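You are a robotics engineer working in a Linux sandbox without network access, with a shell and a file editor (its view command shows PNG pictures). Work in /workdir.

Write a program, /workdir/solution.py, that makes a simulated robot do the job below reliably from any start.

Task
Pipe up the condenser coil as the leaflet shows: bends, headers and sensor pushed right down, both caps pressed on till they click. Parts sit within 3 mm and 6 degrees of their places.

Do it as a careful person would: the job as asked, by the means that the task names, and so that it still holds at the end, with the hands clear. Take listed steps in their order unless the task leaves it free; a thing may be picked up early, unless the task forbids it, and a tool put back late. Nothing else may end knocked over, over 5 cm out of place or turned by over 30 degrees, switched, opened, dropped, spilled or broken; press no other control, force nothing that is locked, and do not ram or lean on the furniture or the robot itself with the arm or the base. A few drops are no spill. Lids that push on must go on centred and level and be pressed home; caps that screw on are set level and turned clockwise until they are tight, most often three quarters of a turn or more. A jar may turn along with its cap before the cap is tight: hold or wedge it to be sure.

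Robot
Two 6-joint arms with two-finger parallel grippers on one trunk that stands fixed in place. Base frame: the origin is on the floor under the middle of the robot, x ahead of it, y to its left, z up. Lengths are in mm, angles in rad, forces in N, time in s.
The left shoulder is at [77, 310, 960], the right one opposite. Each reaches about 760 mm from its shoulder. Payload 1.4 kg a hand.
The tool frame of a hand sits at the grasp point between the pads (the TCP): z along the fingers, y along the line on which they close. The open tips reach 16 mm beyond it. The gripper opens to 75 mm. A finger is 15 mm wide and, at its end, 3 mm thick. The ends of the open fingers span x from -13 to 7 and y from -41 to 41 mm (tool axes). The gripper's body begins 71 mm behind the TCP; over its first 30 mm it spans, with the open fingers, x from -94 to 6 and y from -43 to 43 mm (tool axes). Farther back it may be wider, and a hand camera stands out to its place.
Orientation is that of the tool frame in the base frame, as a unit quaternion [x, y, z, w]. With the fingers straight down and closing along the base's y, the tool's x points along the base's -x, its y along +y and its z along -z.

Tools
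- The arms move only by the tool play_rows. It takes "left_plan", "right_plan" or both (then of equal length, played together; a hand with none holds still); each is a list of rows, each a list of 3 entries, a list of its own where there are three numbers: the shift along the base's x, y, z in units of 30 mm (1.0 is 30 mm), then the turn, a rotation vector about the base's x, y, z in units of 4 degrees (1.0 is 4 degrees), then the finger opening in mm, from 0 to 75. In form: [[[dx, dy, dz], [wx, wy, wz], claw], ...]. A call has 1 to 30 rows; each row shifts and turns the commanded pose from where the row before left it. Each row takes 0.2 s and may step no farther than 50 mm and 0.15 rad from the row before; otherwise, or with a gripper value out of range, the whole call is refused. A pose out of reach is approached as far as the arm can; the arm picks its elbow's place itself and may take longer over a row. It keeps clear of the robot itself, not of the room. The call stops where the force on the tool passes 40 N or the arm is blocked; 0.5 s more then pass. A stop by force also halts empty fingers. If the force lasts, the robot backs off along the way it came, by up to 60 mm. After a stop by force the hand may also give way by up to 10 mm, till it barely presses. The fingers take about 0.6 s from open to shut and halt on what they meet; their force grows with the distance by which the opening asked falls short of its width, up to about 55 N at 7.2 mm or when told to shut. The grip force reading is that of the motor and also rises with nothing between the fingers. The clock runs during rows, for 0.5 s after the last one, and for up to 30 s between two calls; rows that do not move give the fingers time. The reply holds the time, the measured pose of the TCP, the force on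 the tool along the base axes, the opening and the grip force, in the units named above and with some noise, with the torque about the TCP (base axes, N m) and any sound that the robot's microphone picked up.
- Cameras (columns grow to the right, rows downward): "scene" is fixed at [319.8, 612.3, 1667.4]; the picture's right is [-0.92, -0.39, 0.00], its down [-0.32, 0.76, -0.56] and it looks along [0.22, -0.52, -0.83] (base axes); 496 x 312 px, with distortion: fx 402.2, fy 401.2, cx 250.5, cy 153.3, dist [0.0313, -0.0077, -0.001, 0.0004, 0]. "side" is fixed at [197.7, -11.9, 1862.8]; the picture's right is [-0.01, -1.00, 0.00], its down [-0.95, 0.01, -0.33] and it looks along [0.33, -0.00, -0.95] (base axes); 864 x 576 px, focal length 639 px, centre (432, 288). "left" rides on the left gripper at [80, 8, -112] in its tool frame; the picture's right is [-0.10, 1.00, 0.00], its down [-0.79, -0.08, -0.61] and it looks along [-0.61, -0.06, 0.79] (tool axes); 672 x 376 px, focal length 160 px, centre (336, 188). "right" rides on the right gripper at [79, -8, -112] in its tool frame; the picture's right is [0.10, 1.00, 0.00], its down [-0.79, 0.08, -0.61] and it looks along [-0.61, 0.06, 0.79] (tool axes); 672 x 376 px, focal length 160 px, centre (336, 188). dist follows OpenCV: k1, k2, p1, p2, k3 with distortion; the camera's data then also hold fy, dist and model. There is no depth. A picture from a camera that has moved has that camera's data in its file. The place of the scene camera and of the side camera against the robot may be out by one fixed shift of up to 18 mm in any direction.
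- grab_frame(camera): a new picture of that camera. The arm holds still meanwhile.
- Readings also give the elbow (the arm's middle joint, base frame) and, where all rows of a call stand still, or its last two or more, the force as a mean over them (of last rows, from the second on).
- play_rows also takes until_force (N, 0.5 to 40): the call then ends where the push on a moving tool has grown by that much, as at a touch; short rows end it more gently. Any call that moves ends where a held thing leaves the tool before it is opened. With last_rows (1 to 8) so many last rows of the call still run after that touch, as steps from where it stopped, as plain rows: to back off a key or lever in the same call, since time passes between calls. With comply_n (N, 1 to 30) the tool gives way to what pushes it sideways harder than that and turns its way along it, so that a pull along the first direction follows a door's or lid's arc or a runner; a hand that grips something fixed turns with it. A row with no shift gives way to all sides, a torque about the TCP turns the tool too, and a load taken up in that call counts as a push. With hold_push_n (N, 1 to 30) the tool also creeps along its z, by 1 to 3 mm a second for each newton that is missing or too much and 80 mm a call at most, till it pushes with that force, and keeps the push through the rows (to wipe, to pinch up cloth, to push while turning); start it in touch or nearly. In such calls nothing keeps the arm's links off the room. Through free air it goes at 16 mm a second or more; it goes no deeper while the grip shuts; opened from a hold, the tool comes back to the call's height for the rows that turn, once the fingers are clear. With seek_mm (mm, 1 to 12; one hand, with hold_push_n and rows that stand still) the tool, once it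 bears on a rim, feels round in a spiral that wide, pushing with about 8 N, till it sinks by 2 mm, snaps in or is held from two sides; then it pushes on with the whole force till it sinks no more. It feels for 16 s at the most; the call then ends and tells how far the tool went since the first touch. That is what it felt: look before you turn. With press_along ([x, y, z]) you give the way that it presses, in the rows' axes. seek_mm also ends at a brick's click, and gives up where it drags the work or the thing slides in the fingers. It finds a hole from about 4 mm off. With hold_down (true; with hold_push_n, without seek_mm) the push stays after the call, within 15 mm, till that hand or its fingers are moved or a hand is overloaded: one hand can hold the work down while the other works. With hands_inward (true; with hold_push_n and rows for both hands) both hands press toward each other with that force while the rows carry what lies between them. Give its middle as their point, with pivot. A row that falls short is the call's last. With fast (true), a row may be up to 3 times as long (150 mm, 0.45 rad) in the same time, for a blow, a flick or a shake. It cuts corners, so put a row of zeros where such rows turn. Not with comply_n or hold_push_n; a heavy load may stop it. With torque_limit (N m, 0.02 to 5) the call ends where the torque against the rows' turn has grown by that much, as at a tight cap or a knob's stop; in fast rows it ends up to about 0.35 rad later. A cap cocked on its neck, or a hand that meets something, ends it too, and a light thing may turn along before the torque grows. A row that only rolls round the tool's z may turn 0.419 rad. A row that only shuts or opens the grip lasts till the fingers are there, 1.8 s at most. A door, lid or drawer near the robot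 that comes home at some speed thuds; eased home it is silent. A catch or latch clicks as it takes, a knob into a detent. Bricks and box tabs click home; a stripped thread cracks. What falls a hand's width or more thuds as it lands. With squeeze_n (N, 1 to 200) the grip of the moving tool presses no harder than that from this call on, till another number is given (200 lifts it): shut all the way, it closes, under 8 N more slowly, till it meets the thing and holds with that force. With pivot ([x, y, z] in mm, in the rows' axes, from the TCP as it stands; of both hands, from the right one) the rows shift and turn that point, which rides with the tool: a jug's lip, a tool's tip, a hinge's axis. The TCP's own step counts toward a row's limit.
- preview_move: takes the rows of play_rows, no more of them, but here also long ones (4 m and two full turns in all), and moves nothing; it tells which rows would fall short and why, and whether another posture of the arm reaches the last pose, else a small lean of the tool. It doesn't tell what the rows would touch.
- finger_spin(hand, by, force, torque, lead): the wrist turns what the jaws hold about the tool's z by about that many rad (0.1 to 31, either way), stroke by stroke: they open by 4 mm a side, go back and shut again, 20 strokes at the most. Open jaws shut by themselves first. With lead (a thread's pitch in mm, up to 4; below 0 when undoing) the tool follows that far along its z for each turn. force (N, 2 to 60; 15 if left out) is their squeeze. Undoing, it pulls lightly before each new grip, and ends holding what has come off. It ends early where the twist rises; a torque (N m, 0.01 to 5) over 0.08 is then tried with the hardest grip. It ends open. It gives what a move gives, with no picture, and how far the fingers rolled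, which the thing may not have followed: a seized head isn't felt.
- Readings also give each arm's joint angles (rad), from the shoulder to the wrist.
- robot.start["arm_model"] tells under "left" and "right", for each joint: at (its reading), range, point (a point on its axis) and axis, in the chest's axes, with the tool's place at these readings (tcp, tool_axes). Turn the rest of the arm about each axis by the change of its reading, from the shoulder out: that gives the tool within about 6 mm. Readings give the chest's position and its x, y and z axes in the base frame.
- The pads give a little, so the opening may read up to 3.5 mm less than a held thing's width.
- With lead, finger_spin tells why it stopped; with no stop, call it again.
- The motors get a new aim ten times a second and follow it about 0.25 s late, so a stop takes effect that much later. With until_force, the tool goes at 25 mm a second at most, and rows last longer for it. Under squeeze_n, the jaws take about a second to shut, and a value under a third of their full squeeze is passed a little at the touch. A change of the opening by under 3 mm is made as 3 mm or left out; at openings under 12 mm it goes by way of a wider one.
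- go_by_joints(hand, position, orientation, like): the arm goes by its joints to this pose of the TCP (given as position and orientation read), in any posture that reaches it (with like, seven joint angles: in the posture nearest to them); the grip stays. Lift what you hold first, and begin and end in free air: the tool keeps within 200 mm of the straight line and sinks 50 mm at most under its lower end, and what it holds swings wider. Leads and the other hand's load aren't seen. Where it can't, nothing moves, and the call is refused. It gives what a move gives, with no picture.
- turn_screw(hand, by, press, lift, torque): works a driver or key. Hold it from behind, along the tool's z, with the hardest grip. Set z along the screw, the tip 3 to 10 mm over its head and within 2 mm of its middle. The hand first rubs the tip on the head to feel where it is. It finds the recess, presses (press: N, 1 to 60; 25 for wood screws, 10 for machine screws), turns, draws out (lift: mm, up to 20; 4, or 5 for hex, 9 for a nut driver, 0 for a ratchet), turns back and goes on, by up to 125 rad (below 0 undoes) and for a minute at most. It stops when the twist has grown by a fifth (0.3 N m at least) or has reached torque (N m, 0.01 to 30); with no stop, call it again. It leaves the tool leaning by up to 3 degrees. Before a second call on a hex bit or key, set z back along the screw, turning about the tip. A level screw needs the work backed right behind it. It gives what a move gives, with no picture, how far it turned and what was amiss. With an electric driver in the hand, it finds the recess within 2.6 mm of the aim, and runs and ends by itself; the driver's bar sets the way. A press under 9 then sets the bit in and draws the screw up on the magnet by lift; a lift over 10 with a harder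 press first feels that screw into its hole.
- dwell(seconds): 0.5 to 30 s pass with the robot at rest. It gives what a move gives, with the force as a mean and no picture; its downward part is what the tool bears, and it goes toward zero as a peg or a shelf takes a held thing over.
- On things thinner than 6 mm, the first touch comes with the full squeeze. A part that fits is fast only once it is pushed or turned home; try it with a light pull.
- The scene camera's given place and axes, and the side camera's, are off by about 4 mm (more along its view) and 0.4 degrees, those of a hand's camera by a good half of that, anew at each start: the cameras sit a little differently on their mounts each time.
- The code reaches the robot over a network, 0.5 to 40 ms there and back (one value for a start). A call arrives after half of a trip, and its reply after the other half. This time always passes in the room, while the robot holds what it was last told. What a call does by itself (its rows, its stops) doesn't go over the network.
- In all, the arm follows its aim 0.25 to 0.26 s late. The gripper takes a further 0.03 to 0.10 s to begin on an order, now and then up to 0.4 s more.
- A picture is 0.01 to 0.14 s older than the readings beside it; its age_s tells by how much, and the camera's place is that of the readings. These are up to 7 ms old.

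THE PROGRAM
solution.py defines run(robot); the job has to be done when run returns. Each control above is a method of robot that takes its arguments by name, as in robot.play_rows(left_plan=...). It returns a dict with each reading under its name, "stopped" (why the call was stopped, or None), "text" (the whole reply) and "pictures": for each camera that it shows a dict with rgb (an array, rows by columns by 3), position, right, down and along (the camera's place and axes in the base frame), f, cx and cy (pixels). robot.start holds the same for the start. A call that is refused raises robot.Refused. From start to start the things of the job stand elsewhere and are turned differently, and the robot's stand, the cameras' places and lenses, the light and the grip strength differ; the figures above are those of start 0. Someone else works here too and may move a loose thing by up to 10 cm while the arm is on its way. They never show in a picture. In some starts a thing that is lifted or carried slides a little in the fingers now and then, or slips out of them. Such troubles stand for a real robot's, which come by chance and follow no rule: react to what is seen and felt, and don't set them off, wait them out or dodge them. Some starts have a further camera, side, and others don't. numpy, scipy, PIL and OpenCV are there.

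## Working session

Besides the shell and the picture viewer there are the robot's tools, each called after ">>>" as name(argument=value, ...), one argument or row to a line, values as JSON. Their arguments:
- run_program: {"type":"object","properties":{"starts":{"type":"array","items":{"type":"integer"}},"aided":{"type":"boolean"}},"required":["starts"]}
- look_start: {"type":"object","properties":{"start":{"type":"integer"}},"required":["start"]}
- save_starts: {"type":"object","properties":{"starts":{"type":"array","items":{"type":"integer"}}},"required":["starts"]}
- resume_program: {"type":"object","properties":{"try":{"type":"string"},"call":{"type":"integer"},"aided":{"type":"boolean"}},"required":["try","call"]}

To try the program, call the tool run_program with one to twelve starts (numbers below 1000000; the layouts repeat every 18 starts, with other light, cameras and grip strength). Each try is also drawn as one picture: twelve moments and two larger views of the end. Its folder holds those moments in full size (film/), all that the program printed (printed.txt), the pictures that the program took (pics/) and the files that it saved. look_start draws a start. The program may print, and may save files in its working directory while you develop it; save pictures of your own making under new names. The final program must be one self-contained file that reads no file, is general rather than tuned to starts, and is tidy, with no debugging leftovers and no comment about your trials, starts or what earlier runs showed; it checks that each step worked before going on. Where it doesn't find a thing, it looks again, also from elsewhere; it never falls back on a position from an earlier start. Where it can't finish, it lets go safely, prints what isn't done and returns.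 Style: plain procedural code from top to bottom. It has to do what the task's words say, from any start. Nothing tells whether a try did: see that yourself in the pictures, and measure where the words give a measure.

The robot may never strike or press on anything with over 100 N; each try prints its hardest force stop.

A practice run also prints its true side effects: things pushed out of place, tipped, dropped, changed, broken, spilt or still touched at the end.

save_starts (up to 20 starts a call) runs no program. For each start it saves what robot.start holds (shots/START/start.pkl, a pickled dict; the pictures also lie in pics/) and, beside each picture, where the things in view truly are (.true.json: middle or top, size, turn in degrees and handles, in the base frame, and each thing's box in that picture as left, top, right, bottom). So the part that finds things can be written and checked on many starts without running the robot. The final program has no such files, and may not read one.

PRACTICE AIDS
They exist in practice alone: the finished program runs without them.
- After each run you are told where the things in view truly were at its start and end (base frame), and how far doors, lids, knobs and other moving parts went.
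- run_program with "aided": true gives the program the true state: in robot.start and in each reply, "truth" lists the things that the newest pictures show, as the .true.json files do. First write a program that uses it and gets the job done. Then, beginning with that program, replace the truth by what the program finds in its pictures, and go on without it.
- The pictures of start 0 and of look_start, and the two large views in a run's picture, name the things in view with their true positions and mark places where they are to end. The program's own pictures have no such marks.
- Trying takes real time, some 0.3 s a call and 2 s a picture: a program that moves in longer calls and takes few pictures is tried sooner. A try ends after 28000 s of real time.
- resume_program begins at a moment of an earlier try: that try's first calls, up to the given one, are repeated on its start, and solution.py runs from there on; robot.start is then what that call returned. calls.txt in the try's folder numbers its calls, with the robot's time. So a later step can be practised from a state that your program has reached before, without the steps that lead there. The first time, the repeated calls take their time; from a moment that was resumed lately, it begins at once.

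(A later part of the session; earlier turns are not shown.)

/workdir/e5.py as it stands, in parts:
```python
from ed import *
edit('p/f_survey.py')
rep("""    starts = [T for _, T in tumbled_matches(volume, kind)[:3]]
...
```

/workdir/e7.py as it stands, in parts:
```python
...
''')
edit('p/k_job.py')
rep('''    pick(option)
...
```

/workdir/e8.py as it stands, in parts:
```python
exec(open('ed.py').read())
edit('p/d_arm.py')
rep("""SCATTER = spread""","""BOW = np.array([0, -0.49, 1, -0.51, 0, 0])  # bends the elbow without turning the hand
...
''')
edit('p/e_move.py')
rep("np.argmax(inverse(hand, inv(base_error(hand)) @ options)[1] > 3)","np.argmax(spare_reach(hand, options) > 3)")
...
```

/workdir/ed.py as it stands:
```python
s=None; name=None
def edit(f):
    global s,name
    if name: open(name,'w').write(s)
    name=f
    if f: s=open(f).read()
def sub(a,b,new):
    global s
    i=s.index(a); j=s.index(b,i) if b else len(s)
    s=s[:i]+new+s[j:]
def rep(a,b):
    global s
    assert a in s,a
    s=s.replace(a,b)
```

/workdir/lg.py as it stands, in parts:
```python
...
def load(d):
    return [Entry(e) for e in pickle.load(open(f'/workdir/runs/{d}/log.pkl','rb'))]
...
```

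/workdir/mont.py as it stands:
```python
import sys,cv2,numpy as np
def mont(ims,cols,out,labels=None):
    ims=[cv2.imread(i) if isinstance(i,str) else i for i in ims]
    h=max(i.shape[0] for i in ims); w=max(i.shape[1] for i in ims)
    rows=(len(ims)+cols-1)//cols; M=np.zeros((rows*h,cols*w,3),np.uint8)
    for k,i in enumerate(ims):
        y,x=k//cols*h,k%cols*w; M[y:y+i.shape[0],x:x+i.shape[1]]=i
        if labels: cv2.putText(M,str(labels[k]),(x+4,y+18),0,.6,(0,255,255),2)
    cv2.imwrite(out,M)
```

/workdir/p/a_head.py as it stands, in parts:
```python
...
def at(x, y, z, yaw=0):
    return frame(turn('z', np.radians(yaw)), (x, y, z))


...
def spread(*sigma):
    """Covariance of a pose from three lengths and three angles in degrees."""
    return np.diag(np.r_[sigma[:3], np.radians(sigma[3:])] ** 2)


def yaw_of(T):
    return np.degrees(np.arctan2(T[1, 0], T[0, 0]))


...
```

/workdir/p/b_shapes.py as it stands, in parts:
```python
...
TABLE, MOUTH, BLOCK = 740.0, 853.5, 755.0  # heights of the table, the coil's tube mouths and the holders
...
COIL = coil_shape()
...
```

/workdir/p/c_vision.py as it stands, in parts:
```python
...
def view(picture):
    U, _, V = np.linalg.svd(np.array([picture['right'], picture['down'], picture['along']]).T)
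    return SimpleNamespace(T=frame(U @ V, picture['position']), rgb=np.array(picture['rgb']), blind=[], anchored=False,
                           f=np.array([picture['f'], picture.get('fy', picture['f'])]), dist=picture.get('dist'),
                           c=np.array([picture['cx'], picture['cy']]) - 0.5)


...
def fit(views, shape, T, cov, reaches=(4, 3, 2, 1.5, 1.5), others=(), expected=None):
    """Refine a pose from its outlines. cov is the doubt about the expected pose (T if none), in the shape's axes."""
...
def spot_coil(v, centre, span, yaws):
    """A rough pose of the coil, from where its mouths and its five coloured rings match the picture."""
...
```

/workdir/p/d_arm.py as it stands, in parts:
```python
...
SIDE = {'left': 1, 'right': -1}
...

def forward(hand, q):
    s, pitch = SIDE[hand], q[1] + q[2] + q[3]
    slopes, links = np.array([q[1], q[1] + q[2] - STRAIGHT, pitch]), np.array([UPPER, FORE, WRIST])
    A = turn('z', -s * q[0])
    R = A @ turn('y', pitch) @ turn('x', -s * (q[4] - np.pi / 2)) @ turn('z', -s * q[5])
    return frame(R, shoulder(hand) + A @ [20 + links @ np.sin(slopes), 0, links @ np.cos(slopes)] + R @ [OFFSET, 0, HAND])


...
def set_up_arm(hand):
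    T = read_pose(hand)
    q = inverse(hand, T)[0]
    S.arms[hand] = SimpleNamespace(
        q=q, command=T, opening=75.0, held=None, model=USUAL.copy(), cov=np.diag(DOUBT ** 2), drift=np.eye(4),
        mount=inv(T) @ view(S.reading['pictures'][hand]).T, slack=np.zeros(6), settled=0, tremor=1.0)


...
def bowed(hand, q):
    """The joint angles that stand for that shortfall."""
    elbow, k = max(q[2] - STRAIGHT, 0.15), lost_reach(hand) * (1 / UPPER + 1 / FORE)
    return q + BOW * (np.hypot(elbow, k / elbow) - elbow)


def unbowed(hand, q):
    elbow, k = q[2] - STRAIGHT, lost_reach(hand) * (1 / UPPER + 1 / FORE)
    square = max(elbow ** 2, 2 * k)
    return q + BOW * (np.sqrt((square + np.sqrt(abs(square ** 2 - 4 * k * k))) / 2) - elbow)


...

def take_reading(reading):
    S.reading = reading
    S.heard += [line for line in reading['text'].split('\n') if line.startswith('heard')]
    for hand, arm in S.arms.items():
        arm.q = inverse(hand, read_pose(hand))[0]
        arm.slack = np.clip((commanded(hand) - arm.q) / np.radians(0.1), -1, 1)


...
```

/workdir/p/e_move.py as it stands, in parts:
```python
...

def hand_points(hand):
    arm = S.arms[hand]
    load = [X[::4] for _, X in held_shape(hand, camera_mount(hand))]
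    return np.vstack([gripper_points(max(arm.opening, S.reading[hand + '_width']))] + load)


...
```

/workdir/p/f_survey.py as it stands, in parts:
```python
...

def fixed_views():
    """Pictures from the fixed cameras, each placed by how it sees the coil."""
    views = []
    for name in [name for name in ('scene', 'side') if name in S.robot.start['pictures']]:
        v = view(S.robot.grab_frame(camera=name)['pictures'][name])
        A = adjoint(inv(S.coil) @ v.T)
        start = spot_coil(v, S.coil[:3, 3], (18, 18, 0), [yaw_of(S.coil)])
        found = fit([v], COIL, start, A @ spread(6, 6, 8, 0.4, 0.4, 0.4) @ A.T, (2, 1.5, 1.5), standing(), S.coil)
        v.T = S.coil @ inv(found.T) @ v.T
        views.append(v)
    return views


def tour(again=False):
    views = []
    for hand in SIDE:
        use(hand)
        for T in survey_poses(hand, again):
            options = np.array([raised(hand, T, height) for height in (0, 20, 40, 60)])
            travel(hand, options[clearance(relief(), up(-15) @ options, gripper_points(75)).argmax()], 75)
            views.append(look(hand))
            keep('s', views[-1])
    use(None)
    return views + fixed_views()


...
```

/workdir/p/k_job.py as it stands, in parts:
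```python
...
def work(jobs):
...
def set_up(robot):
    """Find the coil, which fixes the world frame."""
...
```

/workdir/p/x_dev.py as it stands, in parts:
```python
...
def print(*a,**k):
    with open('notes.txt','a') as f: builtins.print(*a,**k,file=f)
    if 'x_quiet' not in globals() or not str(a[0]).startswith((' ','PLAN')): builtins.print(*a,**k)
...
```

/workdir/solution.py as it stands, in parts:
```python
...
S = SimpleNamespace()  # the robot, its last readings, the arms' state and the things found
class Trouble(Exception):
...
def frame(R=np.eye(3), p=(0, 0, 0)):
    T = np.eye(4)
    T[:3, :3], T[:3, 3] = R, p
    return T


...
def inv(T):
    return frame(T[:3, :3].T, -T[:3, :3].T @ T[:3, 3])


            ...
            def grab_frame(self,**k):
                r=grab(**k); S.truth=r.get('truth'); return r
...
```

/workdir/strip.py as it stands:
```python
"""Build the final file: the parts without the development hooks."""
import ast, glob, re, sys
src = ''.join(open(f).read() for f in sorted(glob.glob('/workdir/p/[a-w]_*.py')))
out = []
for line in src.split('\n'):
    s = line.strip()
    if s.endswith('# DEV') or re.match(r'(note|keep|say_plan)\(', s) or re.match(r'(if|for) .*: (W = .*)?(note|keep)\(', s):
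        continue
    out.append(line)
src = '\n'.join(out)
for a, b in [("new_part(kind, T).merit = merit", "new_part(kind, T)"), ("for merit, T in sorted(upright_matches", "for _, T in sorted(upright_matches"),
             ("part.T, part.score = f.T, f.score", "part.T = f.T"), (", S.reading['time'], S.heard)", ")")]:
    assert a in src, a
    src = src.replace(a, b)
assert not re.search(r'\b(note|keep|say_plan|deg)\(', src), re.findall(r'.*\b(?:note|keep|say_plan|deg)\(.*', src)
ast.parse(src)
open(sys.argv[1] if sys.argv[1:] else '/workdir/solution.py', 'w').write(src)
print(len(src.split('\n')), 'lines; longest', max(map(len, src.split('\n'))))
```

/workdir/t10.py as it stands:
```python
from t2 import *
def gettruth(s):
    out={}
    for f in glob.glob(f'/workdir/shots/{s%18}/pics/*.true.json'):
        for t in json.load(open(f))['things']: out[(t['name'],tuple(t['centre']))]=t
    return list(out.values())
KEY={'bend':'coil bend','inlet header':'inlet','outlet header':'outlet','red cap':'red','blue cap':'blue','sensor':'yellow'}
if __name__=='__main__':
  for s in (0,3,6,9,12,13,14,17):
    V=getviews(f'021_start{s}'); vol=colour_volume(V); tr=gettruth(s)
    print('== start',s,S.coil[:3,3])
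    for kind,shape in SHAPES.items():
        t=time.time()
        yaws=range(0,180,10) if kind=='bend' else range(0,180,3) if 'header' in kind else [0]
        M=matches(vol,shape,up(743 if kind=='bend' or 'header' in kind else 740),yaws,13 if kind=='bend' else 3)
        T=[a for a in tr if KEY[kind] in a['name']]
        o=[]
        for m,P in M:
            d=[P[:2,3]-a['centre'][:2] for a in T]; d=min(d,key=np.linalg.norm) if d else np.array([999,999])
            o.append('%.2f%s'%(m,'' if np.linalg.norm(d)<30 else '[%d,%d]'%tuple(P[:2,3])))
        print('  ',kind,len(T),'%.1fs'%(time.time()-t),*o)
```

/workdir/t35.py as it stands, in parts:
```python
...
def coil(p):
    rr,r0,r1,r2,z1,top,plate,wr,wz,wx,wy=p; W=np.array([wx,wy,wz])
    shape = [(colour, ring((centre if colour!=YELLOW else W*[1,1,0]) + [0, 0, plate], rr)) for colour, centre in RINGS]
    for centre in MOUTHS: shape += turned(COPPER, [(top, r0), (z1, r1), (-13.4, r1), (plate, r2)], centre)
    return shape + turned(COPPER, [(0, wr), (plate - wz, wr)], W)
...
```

```bash
cd /workdir; for d in runs/051_*; do echo "$d wiggles $(grep -c wiggled $d/notes.txt) slidTrue $(grep -c 'slid.*True' $d/notes.txt) aims $(grep -c ' aim ' $d/notes.txt) grips $(grep -c ' grip ' $d/notes.txt) plans $(grep -c PLAN $d/notes.txt) $(grep -E 'STOP|lack|doubtful|stray|credit' $d/notes.txt | cut -c1-90 | tr '\n' ';')"; done; cat > t80.py <<'EOF'
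from t15 import *
from lg import load
import glob,builtins
for d in sorted(glob.glob('runs/0[45][0-9]_*')):
    if d[5:8] not in ('047','049','050','051'): continue
    n=int(d.split('start')[1]); L=load(d[5:]); e=[e for e in L if e['tag']=='pre'][0]
    sh=np.array([655 if e['coil'][0,3]>630 else 605,round((e['coil'][1,3])/50)*50])-e['coil'][:2,3]
    tr=gettruth(n%18)
    worst=max((min(np.linalg.norm(T[:2,3]+sh-t['centre'][:2]) for t in tr if KEY[k] in t['name']),k) for k,T in e['parts'])
    builtins.print(d[5:],len(e['parts']),'%.0f'%worst[0],worst[1],end=' | ')
EOF
python3 t80.py
```

```text
runs/051_start418 wiggles 0 slidTrue 0 aims 15 grips 16 plans 15     lack 0.77 (70, 0) [ 726.28 -289.    836.9 ] 8.0 [ 558.89 -324.62  825.62];
runs/051_start419 wiggles 1 slidTrue 0 aims 15 grips 16 plans 16 
runs/051_start421 wiggles 2 slidTrue 1 aims 17 grips 18 plans 17 
runs/051_start422 wiggles 1 slidTrue 0 aims 15 grips 16 plans 16 
runs/051_start424 wiggles 1 slidTrue 0 aims 15 grips 15 plans 15     STOP stopped in row 5 (left hand): the arm was blocked; the commanded pose is now the ;
runs/051_start426 wiggles 0 slidTrue 0 aims 15 grips 15 plans 15     lack 0.0 (120, 0) [623.86 125.72 945.88] -5.0 [644.77 130.61 935.86];
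runs/051_start427 wiggles 0 slidTrue 1 aims 15 grips 15 plans 15 
runs/051_start428 wiggles 2 slidTrue 0 aims 15 grips 18 plans 17 
runs/051_start432 wiggles 1 slidTrue 0 aims 15 grips 15 plans 15 
runs/051_start435 wiggles 2 slidTrue 0 aims 15 grips 18 plans 18     lack 194.59 (0, 120) [707.11 228.32 908.72] -5.0 [794.43 185.39 882.02];
047_start260 15 2 blue cap | 047_start291 15 2 sensor | 047_start292 15 3 blue cap | 047_start296 15 1 blue cap | 047_start310 15 2 inlet header | 047_start313 15 3 sensor | 047_start317 15 2 blue cap | 047_start320 15 2 sensor | 049_start400 15 1 inlet header | 049_start401 15 3 red cap | 049_start402 15 3 red cap | 049_start403 15 2 red cap | 049_start408 15 2 sensor | 049_start410 15 1 bend | 049_start414 15 1 bend | 049_start417 15 2 sensor | 050_start404 15 1 sensor | 050_start405 15 2 red cap | 050_start406 15 1 bend | 050_start407 15 1 red cap | 050_start409 15 2 blue cap | 050_start411 15 2 sensor | 050_start412 15 1 bend | 050_start413 15 1 red cap | 050_start415 15 1 red cap | 050_start416 15 1 blue cap | 051_start418 15 2 sensor | 051_start419 15 2 blue cap | 051_start421 15 3 red cap | 051_start422 15 3 sensor | 051_start424 15 3 red cap | 051_start426 15 2 bend | 051_start427 15 2 red cap | 051_start428 15 1 bend | 051_start432 15 1 bend | 051_start435 15 2 sensor | 
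```

```bash
cd /workdir; grep -n -B14 -A10 STOP runs/051_start424/notes.txt | cut -c1-220; grep -n -i blocked runs/051_start424/calls.txt | cut -c1-300; grep -c "" runs/051_start424/calls.txt; grep -h -B3 -A8 " grip " runs/051_start418/notes.txt | grep -E " grip " | tr '\n' ' '
```

```text
355-    settle [2.04 0.88 2.01]
356-    held True [ 0.5  -0.64 -0.14] 0.99 72 [ 0.27 -0.6   0.27  0.36  0.62  0.01] 20.2
357-    hover [ 1.6   0.51 10.86] [ 0.1  -0.39] 1.68
358-    settle [-0.02 -1.26 -3.62]
359-    settle [-0.74 -0.38 -2.41]
360-    held True [ 0.37 -0.84 -0.07] 0.96 71 [ 0.28 -0.59  0.28  0.14  0.53  0.  ] 20.2
361-    hover [-0.42 -0.31 -2.17] [0.23 0.08] 0.52
362-    sunk [-1.94  0.07  6.9 ] [-0.16  0.15]
363-    sunk [-1.5  -0.08  1.71] [-0.11  0.13]
364-    held True [ 0.21 -0.18 -0.1 ] 0.89 68 [ 0.24 -0.54  0.21  0.02  0.36  0.01] 20.2
365-    centred [ 0.48 -0.03  1.16] [-0.79  0.26] 0.48
366-    thrust 16 [-7.34 -3.5  -1.87] []
367-    thrust 20 [-4.43 -2.48 -1.9 ] []
368-    thrust 25 [-5.47 -1.99 -2.19] []
369:    STOP stopped in row 5 (left hand): the arm was blocked; the commanded pose is now the measured one
370-    thrust 30 [-4.29 -3.1  -2.2 ] ['heard: snap']
371-    seen inlet header 1 True 0.87 514 [-0.06 -0.24  0.45] [ 0.25 -0.07]
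372-PLAN 1181s  blue cap right 122 [ 542. -347.  741.] lean 0 tilt 46 cant 0 18 34 margin [64. 32.] gap [4. 8.] sight 1.0 
373-    found 0.99 117 [-2.61  3.07  0.84  0.   -0.   -0.01]
374-    settle [3.37 2.38 8.56]
375-    settle [-0.19  0.36 -0.01]
376-    found 0.92 81 [-0.37 -2.79 -0.07 -0.03 -0.02 -0.01]
377-    settle [ 0.65  0.77 -0.24]
378-    refit 0.6 40 0.62 40 [-0.51 -0.11  0.11 -0.51  0.03  0.02]
379-    found 0.6 40 [ 0.03 -0.19 -0.32 -0.02 -0.   -0.  ]
469
    grip 49.2 50.8     grip 48.5 50.8     grip 49.2 50.8     grip 49.2 50.8     grip 49.2 50.8     grip 49.2 50.8     grip 49.2 50.8     grip 10.9 12.7     grip 10.9 12.7     grip 10.9 12.7     grip 11.2 12.7     grip 14.9 15.8     grip 11.6 12.7     grip 20.5 21.3     grip 16.8 18     grip 14.5 15.7 
```

```bash
cd /workdir; cp -r p p_old13; python3 strip.py; python3 -m py_compile solution.py; grep -nE "open\(|pickle|json|truth|import |print\(" solution.py; python3 - <<'EOF'
import ast,tokenize,io
src=open('/workdir/solution.py').read(); t=ast.parse(src)
print([f.name for f in t.body if isinstance(f,ast.FunctionDef) and not ast.get_docstring(f) and len(f.body)>2])
for tok in tokenize.generate_tokens(io.StringIO(src).readline):
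    if tok.type==tokenize.COMMENT: print(tok.start[0],tok.string[:150])
EOF
sed -n '/^def look(/,/^def place_view/p;/^def free_way/,/^def travel/p;/^def find_upright/,/^def levelled/p;/^def work/,$p' solution.py
```

```text
1980 lines; longest 135
6:from types import SimpleNamespace
8:import cv2
9:import numpy as np
10:from scipy import ndimage
11:from scipy.spatial.transform import Rotation
1855:            print(trouble)
1926:            print(f'{job.kind}: {trouble}')
1939:            print(trouble)
1950:            print(trouble)
1956:                print(trouble)
1979:    print('not done: ' + ', '.join(undone) if undone else 'all parts are seated')
['frame', 'turn', 'ring', 'coil_shape', 'bend_shape', 'header_shape', 'gripper_shape', 'sample', 'forward', 'set_up_arm', 'unbowed', 'take_reading', 'hand_points', 'tour', 'run']
13 # the robot, its last readings, the arms' state and the things found
20 # the last two where a search has nothing to go on
23 # ---------------------------------------------------------------- poses
86 # ---------------------------------------------------------------- shapes: lists of (colour, corners of a convex piece)
91 # heights of the table, the coil's tube mouths and the holders
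147 # z, front x, back x, thickness at the front and at the back
175 # ---------------------------------------------------------------- fitting shapes to pictures
177 # how far, in pixels, blur and shading may shift all of an outline outwards or inwards
378 # ---------------------------------------------------------------- the arms
382 # the elbow's reading when the arm is stretched
385 # degrees to keep from these limits: the elbow may be straight, the wrist not
386 # N mm per rad
387 # how far a link trails its motor
388 # how far a link sags, per N mm of a 1 kg hand
389 # The unknowns of an arm: joint offsets, the pose of its base and the pose of its camera on the hand.
393 # bends the elbow without turning the hand
394 # what the model leaves unexplained, at the tool
534 # as the robot rounds it
544 # the robot goes on from where it has got to
589 # the tubes may be hidden by the parts that are on them
622 # ---------------------------------------------------------------- moving without touching
628 # about each joint's friction, phased so that the tool moves little
811 # fingertips that brush the table make much of the tremor
829 # ---------------------------------------------------------------- finding the things
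832 # the corners of the space that is searched
834 # the other parts are round
835 # how high a part's foot may be, how it may be turned, and how much of its outline has to fit
919 # the leaflet has these colours too
1065 # the colours of a short part do not tell which way it points
1137 # ---------------------------------------------------------------- choosing a grasp
1139 # the corner of the fingertips that is lowest when the camera is underneath
1140 # the middle of the pads' ends
1141 # the point of the pads that can meet a thin part that lies on the table
1142 # how much wider than a part the fingers open
1143 # the fitness that is lost with each degree that a part leans as it is seated
1144 # what is done with a part that is taken
1145 # in order of liking, with the fitness needed
1213 # parts that right themselves when they are stood a little askew
1214 # height of the foot
1308 # leave what both hands can reach
1366 # ---------------------------------------------------------------- taking a part and seating it
1452 # a header swings easily in the fingers, and shows it well
1558 # on a rim, for each mm that the hand goes on down
1646 # a part that is laid down turns or rolls as it is let go
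1720 # ---------------------------------------------------------------- fetching a cap that is out of reach
1722 # how far one stroke draws the cap, and how far behind the cap's middle the leg comes down
1768 # the less the header is turned, the better
1817 # ---------------------------------------------------------------- the job
1877 # one on the coil may be in the way
1886 # the header has to come off again, to rake the cap nearer
1963 # so that it is parked before the left hand sets out
def look(hand):
    """A glance. If it shows the coil, its place and the arm's model are corrected by that."""
    arm, v = S.arms[hand], glance(hand)
    mount = camera_mount(hand)
    A = np.hstack([jacobian(hand, arm.q), adjoint(inv(tool_pose(hand)) @ frame(p=shoulder(hand))), adjoint(mount)])
    to_coil = -adjoint(inv(S.coil) @ tool_pose(hand))
    A = to_coil @ A
    cov = A @ arm.cov @ A.T + to_coil @ SCATTER @ to_coil.T
    held, done = held_shape(hand, v.T), [part for part in S.parts if part.done]
    if np.trace(cov[:3, :3]) > 6 ** 2:
        start = spot_coil(v, S.coil[:3, 3], (48, 48, 24), [yaw_of(S.coil)])
        found = fit([v], COIL, start, cov, (6, 5, 4, 3, 2, 2, 1.5, 1.5), standing() + held, S.coil)
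    else:
        found = fit([v], COIL, S.coil, cov, (3, 2, 1.5, 1.5), standing() + held)
    v.anchored = found.score > 0.55 and found.count > 100
    if done and not v.anchored:  # the tubes may be hidden by the parts that are on them
        piped = COIL + [piece for part in done for piece in moved(part.shape, inv(S.coil) @ part.T)]
        found = fit([v], piped, S.coil, cov, (12, 8, 6, 4, 3, 2, 1.5, 1.5), standing(done) + held)
        v.anchored = found.score > 0.6 and found.count > 200
    if v.anchored:
        gain = arm.cov @ A.T @ np.linalg.inv(cov)
        arm.model = arm.model + gain @ untwist(inv(S.coil) @ found.T)
        arm.cov = arm.cov - gain @ (cov - found.cov) @ gain.T
        arm.drift = inv(tool_pose(hand)) @ S.coil @ inv(found.T) @ v.T @ inv(camera_mount(hand))
        place_view(hand, v)
    return v


def place_view(hand, v):
def free_way(hand, T, lifts):
    """The lowest way to T that keeps clear of everything, even if the arm sags on it."""
    maps, points, here, best = relief(), hand_points(hand), tool_pose(hand), None
    for first, last in sorted(((a, b) for a in lifts for b in lifts), key=sum):
        stops = [raised(hand, pose, height) for pose, height in ((here, first), (T, last)) if height] + [T]
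        way = [commanded(hand)]
        for stop in stops:
            way += steps(hand, way[-1], joints_for(hand, stop))
        error, between = joint_error(hand, way[-1]), [q for a, b in zip(way, way[1:]) for q in np.linspace(a, b, 5)[1:]]
        fine = base_error(hand) @ np.array([forward(hand, bowed(hand, q) + error) for q in between])
        from_ends = np.minimum(*(np.linalg.norm((fine - end) * [40, 40, 40, 1], axis=(1, 2)) for end in (here, T)))
        sagged = np.array([up(-sag) for sag in np.clip(from_ends / 2 - 5, 8, 30)]) @ fine
        gaps = np.minimum(clearance(maps, fine, points), clearance(maps, sagged, points) + 6)
        lack = np.maximum(np.minimum(from_ends / 3 - 5, 12) - gaps, 0).sum()
        if best is None or lack < best[0]:
            best = lack, way[1:]
        if lack == 0:
            break
    return best[1]


def travel(hand, T, opening=None):
def find_upright(views):
    """Find the loose parts that stand upright, the large ones first. Returns those that fit too poorly to be kept."""
    S.parts, doubtful = [part for part in S.parts if part.seated], []
    for kinds in (('inlet header', 'outlet header'), ('bend', 'red cap', 'blue cap', 'sensor')):
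        kinds = list(filter(missing, kinds))
        volume = kinds and colour_volume(views, colours_of(kinds), NEAR, (*FAR[:2], 842))
        for kind in kinds:
            for _, T in sorted(upright_matches(volume, kind), key=lambda match: -match[0]):
                if missing(kind) and all(apart(SHAPES[kind], T, part) > 10 for part in S.parts):
                    new_part(kind, T)
    S.fixtures = find_fixtures(views)
    for part in [part for part in S.parts if not part.seated]:
        f = fit(nearest(views, part.T[:3, 3], 8), part.shape, part.T, resting(part.T, 3, 2, 5), (2, 1.5, 1.5), scenery([part]))
        part.T = f.T
        if f.score < UPRIGHT[part.kind][2]:
            forget(part)
            doubtful += [part] if f.score > 0.35 else []
    return doubtful


def levelled(kind, T):
def work(jobs):
    while next_job(jobs):
        job = next_job(jobs)
        try:
            if S.upset:
                recover(S.upset)
            S.upset, S.heard = None, []
            if not S.surveyed:
                survey(jobs)
                S.surveyed = True
            if not finished(job):
                attempt(job)
        except MISHAPS as trouble:
            print(f'{job.kind}: {trouble}')
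            S.upset, S.surveyed = S.upset or job, False
        job.tries += 1


def withdraw():
    """Free the working hand and park it."""
    for _ in range(3):
        try:
            if S.busy:
                free_hand()
                use(None)
        except MISHAPS as trouble:
            print(trouble)


def inspect(jobs):
    """Measure all seated parts again from both hands, and from close by where one seems amiss."""
    views = []
    for hand, side in SIDE.items():
        withdraw()
        try:
            views += close_views(hand, carry(S.coil, (0, 90 * side, 40)))
        except MISHAPS as trouble:
            print(trouble)
    for job in filter(finished, jobs):
        if not any(other.on is job and other.part for other in jobs) and not judge(views, job):
            try:
                check_seat(near_hand(job.seat[:3, 3]), job)
            except MISHAPS as trouble:
                print(trouble)


def set_up(robot):
    """Find the coil, which fixes the world frame."""
    S.robot, S.reading, S.random = robot, robot.start, np.random.default_rng(0)
    S.arms, S.parts, S.fixtures, S.heard, S.upset, S.surveyed = {}, [], [], [], None, False
    S.busy = 'right'  # so that it is parked before the left hand sets out
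    v = view(robot.start['pictures']['scene'])
    rough = spot_coil(v, np.array([640, 25, MOUTH]), (150, 225, 0), range(-12, 13, 4))
    S.coil = fit([v], COIL, rough, spread(10, 10, 0.1, 0.01, 0.01, 3), (2, 1.5, 1.5)).T
    for hand in SIDE:
        set_up_arm(hand)


def run(robot):
    set_up(robot)
    jobs = list_jobs()
    work(jobs)
    inspect(jobs)
    work(jobs)
    withdraw()
    undone = [f'step {k + 1} ({job.kind})' for k, job in enumerate(jobs) if not finished(job)]
    print('not done: ' + ', '.join(undone) if undone else 'all parts are seated')
```

```bash
cd /workdir; ls shots | tr '\n' ' '; cat > t81.py <<'EOF'
from lg import *
import os,builtins; print=builtins.print
for s in sorted(os.listdir('shots'),key=int):
    st=pickle.load(open(f'shots/{s}/start.pkl','rb')); o=[]
    for name in ('scene','side'):
        if name not in st['pictures']: continue
        v=view(st['pictures'][name])
        rough = spot_coil(v, np.array([640, 25, MOUTH]), (150, 225, 0), range(-12, 13, 4))
        f=fit([v], COIL, rough, spread(10, 10, 0.1, 0.01, 0.01, 3), (2, 1.5, 1.5))
        g=fit([v], COIL, rough@at(0,-120,0), spread(10, 10, 0.1, 0.01, 0.01, 3), (2, 1.5, 1.5))
        o.append('%s %.2f %d (%.0f %.0f %.1f) false %.2f'%(name,f.score,f.count,*f.T[:2,3],yaw_of(f.T),g.score))
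    print(s,*o,flush=True)
EOF
python3 t81.py
```

```text
0 1 10 11 12 13 14 15 16 17 2 3 4 5 6 7 8 9 0 scene 0.95 875 (650 56 0.1) false 0.55 side 0.88 1229 (650 63 0.0) false 0.36
1 scene 0.92 656 (588 -0 0.3) false 0.45 side 0.84 1364 (593 0 -0.1) false 0.41
2 scene 0.96 648 (662 -0 0.0) false 0.45 side 0.90 1464 (661 -5 0.1) false 0.45
3 scene 0.91 821 (665 -14 -0.2) false 0.47 side 0.83 1253 (660 -9 -0.1) false 0.16
4 scene 0.92 697 (649 102 0.2) false 0.34 side 0.80 1302 (643 104 -0.2) false 0.40
5 scene 0.85 768 (646 17 0.7) false 0.51 side 0.84 1210 (646 8 -0.1) false 0.39
6 scene 0.87 828 (663 2 -0.2) false 0.50 side 0.92 1553 (655 18 -0.0) false 0.09
7 scene 0.92 864 (631 60 -0.1) false 0.49 side 0.89 1367 (645 53 -0.0) false 0.44
8 scene 0.96 508 (660 52 0.2) false 0.50 side 0.90 1299 (667 53 -0.0) false 0.43
9 scene 0.94 598 (657 99 -0.1) false 0.53 side 0.86 1066 (665 95 -0.0) false 0.36
10 scene 0.96 636 (662 -9 -0.2) false 0.28 side 0.92 1374 (658 -12 0.0) false 0.44
11 scene 0.96 613 (663 89 -0.1) false 0.24 side 0.90 1251 (654 87 0.1) false 0.41
12 scene 0.93 537 (602 45 -0.2) false 0.52 side 0.92 1230 (602 32 0.1) false 0.39
13 scene 0.85 775 (638 -49 -0.4) false 0.45 side 0.92 1324 (640 -42 -0.3) false 0.38
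14 scene 0.94 906 (651 101 0.3) false 0.50 side 0.75 1095 (647 98 0.1) false 0.24
15 scene 0.93 805 (636 98 -0.2) false 0.53 side 0.91 1223 (643 105 -0.1) false 0.46
16 scene 0.93 822 (608 -13 -0.2) false 0.46 side 0.81 1188 (609 -13 -0.2) false 0.36
17 scene 0.93 552 (610 28 0.2) false 0.47 side 0.88 1250 (604 30 0.3) false 0.45
```

```bash
cd /workdir; cat > /tmp/e.py <<'EOF'
exec(open('ed.py').read())
edit('p/f_survey.py')
rep('''def fixed_views():
    """Pictures from the fixed cameras, each placed by how it sees the coil."""
    views = []
    for name in [name for name in ('scene', 'side') if name in S.robot.start['pictures']]:
        v = view(S.robot.grab_frame(camera=name)['pictures'][name])
        A =''','''def fixed_pictures():
    names = [name for name in ('scene', 'side') if name in S.robot.start['pictures']]
    return [view(S.robot.grab_frame(camera=name)['pictures'][name]) for name in names]


def find_coil():
    """The coil's pose from the first fixed camera that shows it well, sought more widely if need be; or None."""
    for span, yaw in (((150, 225, 0), 12), ((210, 420, 0), 40)):
        for v in fixed_pictures():
            rough = spot_coil(v, np.array([640, 25, MOUTH]), span, range(-yaw, yaw + 1, 4))
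            found = fit([v], COIL, rough, spread(10, 10, 0.1, 0.01, 0.01, 3), (2, 1.5, 1.5))
            if found.score > 0.62 and found.count > 100:
                return found.T
    return None


def fixed_views():
    """Pictures from the fixed cameras, each placed by how it sees the coil."""
    views = fixed_pictures()
    for v in views:
        A =''')
rep('''        v.T = S.coil @ inv(found.T) @ v.T
        views.append(v)
''','''        v.T = S.coil @ inv(found.T) @ v.T
''')
rep('''def tour(again=False):
''','''def tour(again=False):
    """Pictures of the whole table, from each hand in turn and from the fixed cameras."""
''')
edit('p/k_job.py')
rep('''    """Find the coil, which fixes the world frame."""
''','''    """Set up the arms' state, and find the coil, which fixes the world frame."""
''')
sub('''    v = view(robot.start['pictures']['scene'])''','''    for hand in SIDE:
        set_up_arm(hand)''','''    S.coil = find_coil()
''')
rep('''    set_up(robot)
    jobs =''','''    set_up(robot)
    if S.coil is None:
        print('nothing is done: the coil is not found')
        return
    jobs =''')
rep('''def work(jobs):
''','''def work(jobs):
    """Do the open steps in their order. After any trouble the hand is freed and the table is surveyed again."""
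''')
edit('p/d_arm.py')
rep('''def forward(hand, q):
''','''def forward(hand, q):
    """The tool's pose at these joint angles."""
''')
rep('''def unbowed(hand, q):
''','''def unbowed(hand, q):
    """The inverse of bowed."""
''')
rep('''def take_reading(reading):
''','''def take_reading(reading):
    """Keep a reply's readings and sounds, and the side on which each joint trails its command."""
''')
edit('p/e_move.py')
rep('''def hand_points(hand):
''','''def hand_points(hand):
    """Points on the gripper and on what it holds, in the tool's axes."""
''')
edit(None)
EOF
python3 /tmp/e.py && python3 strip.py && python3 -m py_compile solution.py; sed -n '/^def fixed_pictures/,/^def close_views/p;/^def set_up(/,$p' solution.py
```

```text
2001 lines; longest 135
def fixed_pictures():
    names = [name for name in ('scene', 'side') if name in S.robot.start['pictures']]
    return [view(S.robot.grab_frame(camera=name)['pictures'][name]) for name in names]


def find_coil():
    """The coil's pose from the first fixed camera that shows it well, sought more widely if need be; or None."""
    for span, yaw in (((150, 225, 0), 12), ((210, 420, 0), 40)):
        for v in fixed_pictures():
            rough = spot_coil(v, np.array([640, 25, MOUTH]), span, range(-yaw, yaw + 1, 4))
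            found = fit([v], COIL, rough, spread(10, 10, 0.1, 0.01, 0.01, 3), (2, 1.5, 1.5))
            if found.score > 0.62 and found.count > 100:
                return found.T
    return None


def fixed_views():
    """Pictures from the fixed cameras, each placed by how it sees the coil."""
    views = fixed_pictures()
    for v in views:
        A = adjoint(inv(S.coil) @ v.T)
        start = spot_coil(v, S.coil[:3, 3], (18, 18, 0), [yaw_of(S.coil)])
        found = fit([v], COIL, start, A @ spread(6, 6, 8, 0.4, 0.4, 0.4) @ A.T, (2, 1.5, 1.5), standing(), S.coil)
        v.T = S.coil @ inv(found.T) @ v.T
    return views


def tour(again=False):
    """Pictures of the whole table, from each hand in turn and from the fixed cameras."""
    views = []
    for hand in SIDE:
        use(hand)
        for T in survey_poses(hand, again):
            options = np.array([raised(hand, T, height) for height in (0, 20, 40, 60)])
            travel(hand, options[clearance(relief(), up(-15) @ options, gripper_points(75)).argmax()], 75)
            views.append(look(hand))
    use(None)
    return views + fixed_views()


def close_views(hand, place, more=()):
def set_up(robot):
    """Set up the arms' state, and find the coil, which fixes the world frame."""
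    S.robot, S.reading, S.random = robot, robot.start, np.random.default_rng(0)
    S.arms, S.parts, S.fixtures, S.heard, S.upset, S.surveyed = {}, [], [], [], None, False
    S.busy = 'right'  # so that it is parked before the left hand sets out
    S.coil = find_coil()
    for hand in SIDE:
        set_up_arm(hand)


def run(robot):
    set_up(robot)
    if S.coil is None:
        print('nothing is done: the coil is not found')
        return
    jobs = list_jobs()
    work(jobs)
    inspect(jobs)
    work(jobs)
    withdraw()
    undone = [f'step {k + 1} ({job.kind})' for k, job in enumerate(jobs) if not finished(job)]
    print('not done: ' + ', '.join(undone) if undone else 'all parts are seated')
```

>>> save_starts(
  starts=[500,501,502,503,504,505,506,507,508,509,510,511,512,513,514,515,516,517,518,519],
)

```text
shots/500: start.pkl, pics/000_scene.true.json, pics/000_right.true.json, pics/000_left.true.json, pics/000_side.true.json
shots/501: start.pkl, pics/000_scene.true.json, pics/000_right.true.json, pics/000_left.true.json, pics/000_side.true.json
shots/502: start.pkl, pics/000_scene.true.json, pics/000_right.true.json, pics/000_left.true.json, pics/000_side.true.json
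shots/503: start.pkl, pics/000_scene.true.json, pics/000_right.true.json, pics/000_left.true.json, pics/000_side.true.json
shots/504: start.pkl, pics/000_scene.true.json, pics/000_right.true.json, pics/000_left.true.json, pics/000_side.true.json
shots/505: start.pkl, pics/000_scene.true.json, pics/000_right.true.json, pics/000_left.true.json, pics/000_side.true.json
shots/506: start.pkl, pics/000_scene.true.json, pics/000_right.true.json, pics/000_left.true.json, pics/000_side.true.json
shots/507: start.pkl, pics/000_scene.true.json, pics/000_right.true.json, pics/000_left.true.json, pics/000_side.true.json
shots/508: start.pkl, pics/000_scene.true.json, pics/000_right.true.json, pics/000_left.true.json, pics/000_side.true.json
shots/509: start.pkl, pics/000_scene.true.json, pics/000_right.true.json, pics/000_left.true.json, pics/000_side.true.json
shots/510: start.pkl, pics/000_scene.true.json, pics/000_right.true.json, pics/000_left.true.json, pics/000_side.true.json
shots/511: start.pkl, pics/000_scene.true.json, pics/000_right.true.json, pics/000_left.true.json, pics/000_side.true.json
shots/512: start.pkl, pics/000_scene.true.json, pics/000_right.true.json, pics/000_left.true.json, pics/000_side.true.json
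shots/513: start.pkl, pics/000_scene.true.json, pics/000_right.true.json, pics/000_left.true.json, pics/000_side.true.json
shots/514: start.pkl, pics/000_scene.true.json, pics/000_right.true.json, pics/000_left.true.json, pics/000_side.true.json
shots/515: start.pkl, pics/000_scene.true.json, pics/000_right.true.json, pics/000_left.true.json, pics/000_side.true.json
shots/516: start.pkl, pics/000_scene.true.json, pics/000_right.true.json, pics/000_left.true.json, pics/000_side.true.json
shots/517: start.pkl, pics/000_scene.true.json, pics/000_right.true.json, pics/000_left.true.json, pics/000_side.true.json
shots/518: start.pkl, pics/000_scene.true.json, pics/000_right.true.json, pics/000_left.true.json, pics/000_side.true.json
shots/519: start.pkl, pics/000_scene.true.json, pics/000_right.true.json, pics/000_left.true.json, pics/000_side.true.json
```

>>> save_starts(
  starts=[520,521,522,523,524,525,526,527,528,529,530,531,532,533,534,535,536,537,538,539],
)

```text
shots/520: start.pkl, pics/000_scene.true.json, pics/000_right.true.json, pics/000_left.true.json, pics/000_side.true.json
shots/521: start.pkl, pics/000_scene.true.json, pics/000_right.true.json, pics/000_left.true.json, pics/000_side.true.json
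shots/522: start.pkl, pics/000_scene.true.json, pics/000_right.true.json, pics/000_left.true.json, pics/000_side.true.json
shots/523: start.pkl, pics/000_scene.true.json, pics/000_right.true.json, pics/000_left.true.json, pics/000_side.true.json
shots/524: start.pkl, pics/000_scene.true.json, pics/000_right.true.json, pics/000_left.true.json, pics/000_side.true.json
shots/525: start.pkl, pics/000_scene.true.json, pics/000_right.true.json, pics/000_left.true.json, pics/000_side.true.json
shots/526: start.pkl, pics/000_scene.true.json, pics/000_right.true.json, pics/000_left.true.json, pics/000_side.true.json
shots/527: start.pkl, pics/000_scene.true.json, pics/000_right.true.json, pics/000_left.true.json, pics/000_side.true.json
shots/528: start.pkl, pics/000_scene.true.json, pics/000_right.true.json, pics/000_left.true.json, pics/000_side.true.json
shots/529: start.pkl, pics/000_scene.true.json, pics/000_right.true.json, pics/000_left.true.json, pics/000_side.true.json
shots/530: start.pkl, pics/000_scene.true.json, pics/000_right.true.json, pics/000_left.true.json, pics/000_side.true.json
shots/531: start.pkl, pics/000_scene.true.json, pics/000_right.true.json, pics/000_left.true.json, pics/000_side.true.json
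shots/532: start.pkl, pics/000_scene.true.json, pics/000_right.true.json, pics/000_left.true.json, pics/000_side.true.json
shots/533: start.pkl, pics/000_scene.true.json, pics/000_right.true.json, pics/000_left.true.json, pics/000_side.true.json
shots/534: start.pkl, pics/000_scene.true.json, pics/000_right.true.json, pics/000_left.true.json, pics/000_side.true.json
shots/535: start.pkl, pics/000_scene.true.json, pics/000_right.true.json, pics/000_left.true.json, pics/000_side.true.json
shots/536: start.pkl, pics/000_scene.true.json, pics/000_right.true.json, pics/000_left.true.json, pics/000_side.true.json
shots/537: start.pkl, pics/000_scene.true.json, pics/000_right.true.json, pics/000_left.true.json, pics/000_side.true.json
shots/538: start.pkl, pics/000_scene.true.json, pics/000_right.true.json, pics/000_left.true.json, pics/000_side.true.json
shots/539: start.pkl, pics/000_scene.true.json, pics/000_right.true.json, pics/000_left.true.json, pics/000_side.true.json
```

```bash
cd /workdir; python3 t81.py | awk '$1>=500' | awk '{print $1,$3,$4,$5,$6,$7,$9,$11,$12}' | sort -k2 | head -12; cat > t82.py <<'EOF'
from lg import *
import os,builtins; print=builtins.print
# every start: the first look, and the wider second look on its own
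for s in (500,507,513,526):
    st=pickle.load(open(f'shots/{s}/start.pkl','rb'))
    S.robot=SimpleNamespace(start=st,grab_frame=lambda camera:st); t=time.time(); T=find_coil(); t=time.time()-t
    v=view(st['pictures']['scene']); t2=time.time(); W=spot_coil(v,np.array([640,25,MOUTH]),(210,420,0),range(-40,41,4))
    print(s,T[:3,3],'%.1fs'%t,W[:3,3],yaw_of(W),'%.1fs'%(time.time()-t2))
EOF
python3 t82.py
```

```text
511 0.81 692 (647 51 0.3) 0.48 0.91 1519
539 0.86 563 (604 26 -0.3) 0.43 0.83 1178
522 0.86 586 (645 71 -0.0) 0.58 0.85 1497
526 0.88 477 (669 121 -0.5) 0.51 0.89 1347
506 0.88 572 (648 17 0.3) 0.55 0.86 1276
521 0.89 541 (590 40 -0.1) 0.47 0.91 1171
520 0.89 850 (608 -8 0.2) 0.46 0.83 1213
524 0.90 595 (653 3 -0.4) 0.46 0.90 1297
525 0.90 736 (637 -6 0.0) 0.46 0.83 1160
518 0.91 562 (656 106 -0.2) 0.37 0.79 1200
532 0.91 835 (639 -17 -0.2) 0.46 0.91 1206
535 0.91 842 (652 -59 0.3) 0.49 0.87 1249
500 [643.35  91.03 853.5 ] 2.1s [640.   94.  853.5] 0.0 15.3s
507 [650.91  -1.26 853.5 ] 2.2s [652.    1.  853.5] 0.0 16.9s
513 [640.18 103.24 853.5 ] 2.0s [646.   97.  853.5] 0.0 14.0s
526 [668.64 121.3  853.51] 2.2s [667.  121.  853.5] 0.0 14.8s
```

```bash
cd /workdir && ls && wc -l solution.py && python3 -m py_compile solution.py && md5sum solution.py && grep -n "open(\|pickle\|truth\|note(" solution.py | head -20
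```

```text
__pycache__
coil0.json
crop.py
dev0.py
e1.py
e2.py
e3.py
e4.py
e5.py
e6.py
e7.py
e8.py
ed.py
kin0.py
ld.py
lg.py
mk.sh
mock.py
mont.py
notes.txt
p
p_old10
p_old11
p_old12
p_old13
p_old5
p_old6
p_old7
p_old8
p_old9
pics
pl.py
plot.py
runs
shots
shp.py
solution.py
src
start0
strip.py
t1.py
t10.py
t11.py
t12.py
t13.py
t14.py
t15.py
t16.py
t17.py
t18.py
t19.py
t2.py
t20.py
t21.py
t22.py
t23.py
t24.py
t25.py
t26.py
t27.py
t28.py
t29.py
t3.py
t30.py
t31.py
t32.py
t33.py
t34.py
t35.py
t36.py
t37.py
t38.py
t39.py
t4.py
t40.py
t41.py
t42.py
t43.py
t44.py
t45.py
t46.py
t47.py
t48.py
t49.py
t5.py
t50.py
t51.py
t52.py
t53.py
t54.py
t55.py
t56.py
t57.py
t58.py
t59.py
t6.py
t60.py
t61.py
t62.py
t63.py
t64.py
t65.py
t66.py
t67.py
t68.py
t69.py
t7.py
t70.py
t71.py
t72.py
t73.py
t74.py
t75.py
t76.py
t77.py
t78.py
t79.py
t8.py
t80.py
t81.py
t82.py
t9.py
v
2000 solution.py
f33066136c483da5d577cf001c1f9791  solution.py
```

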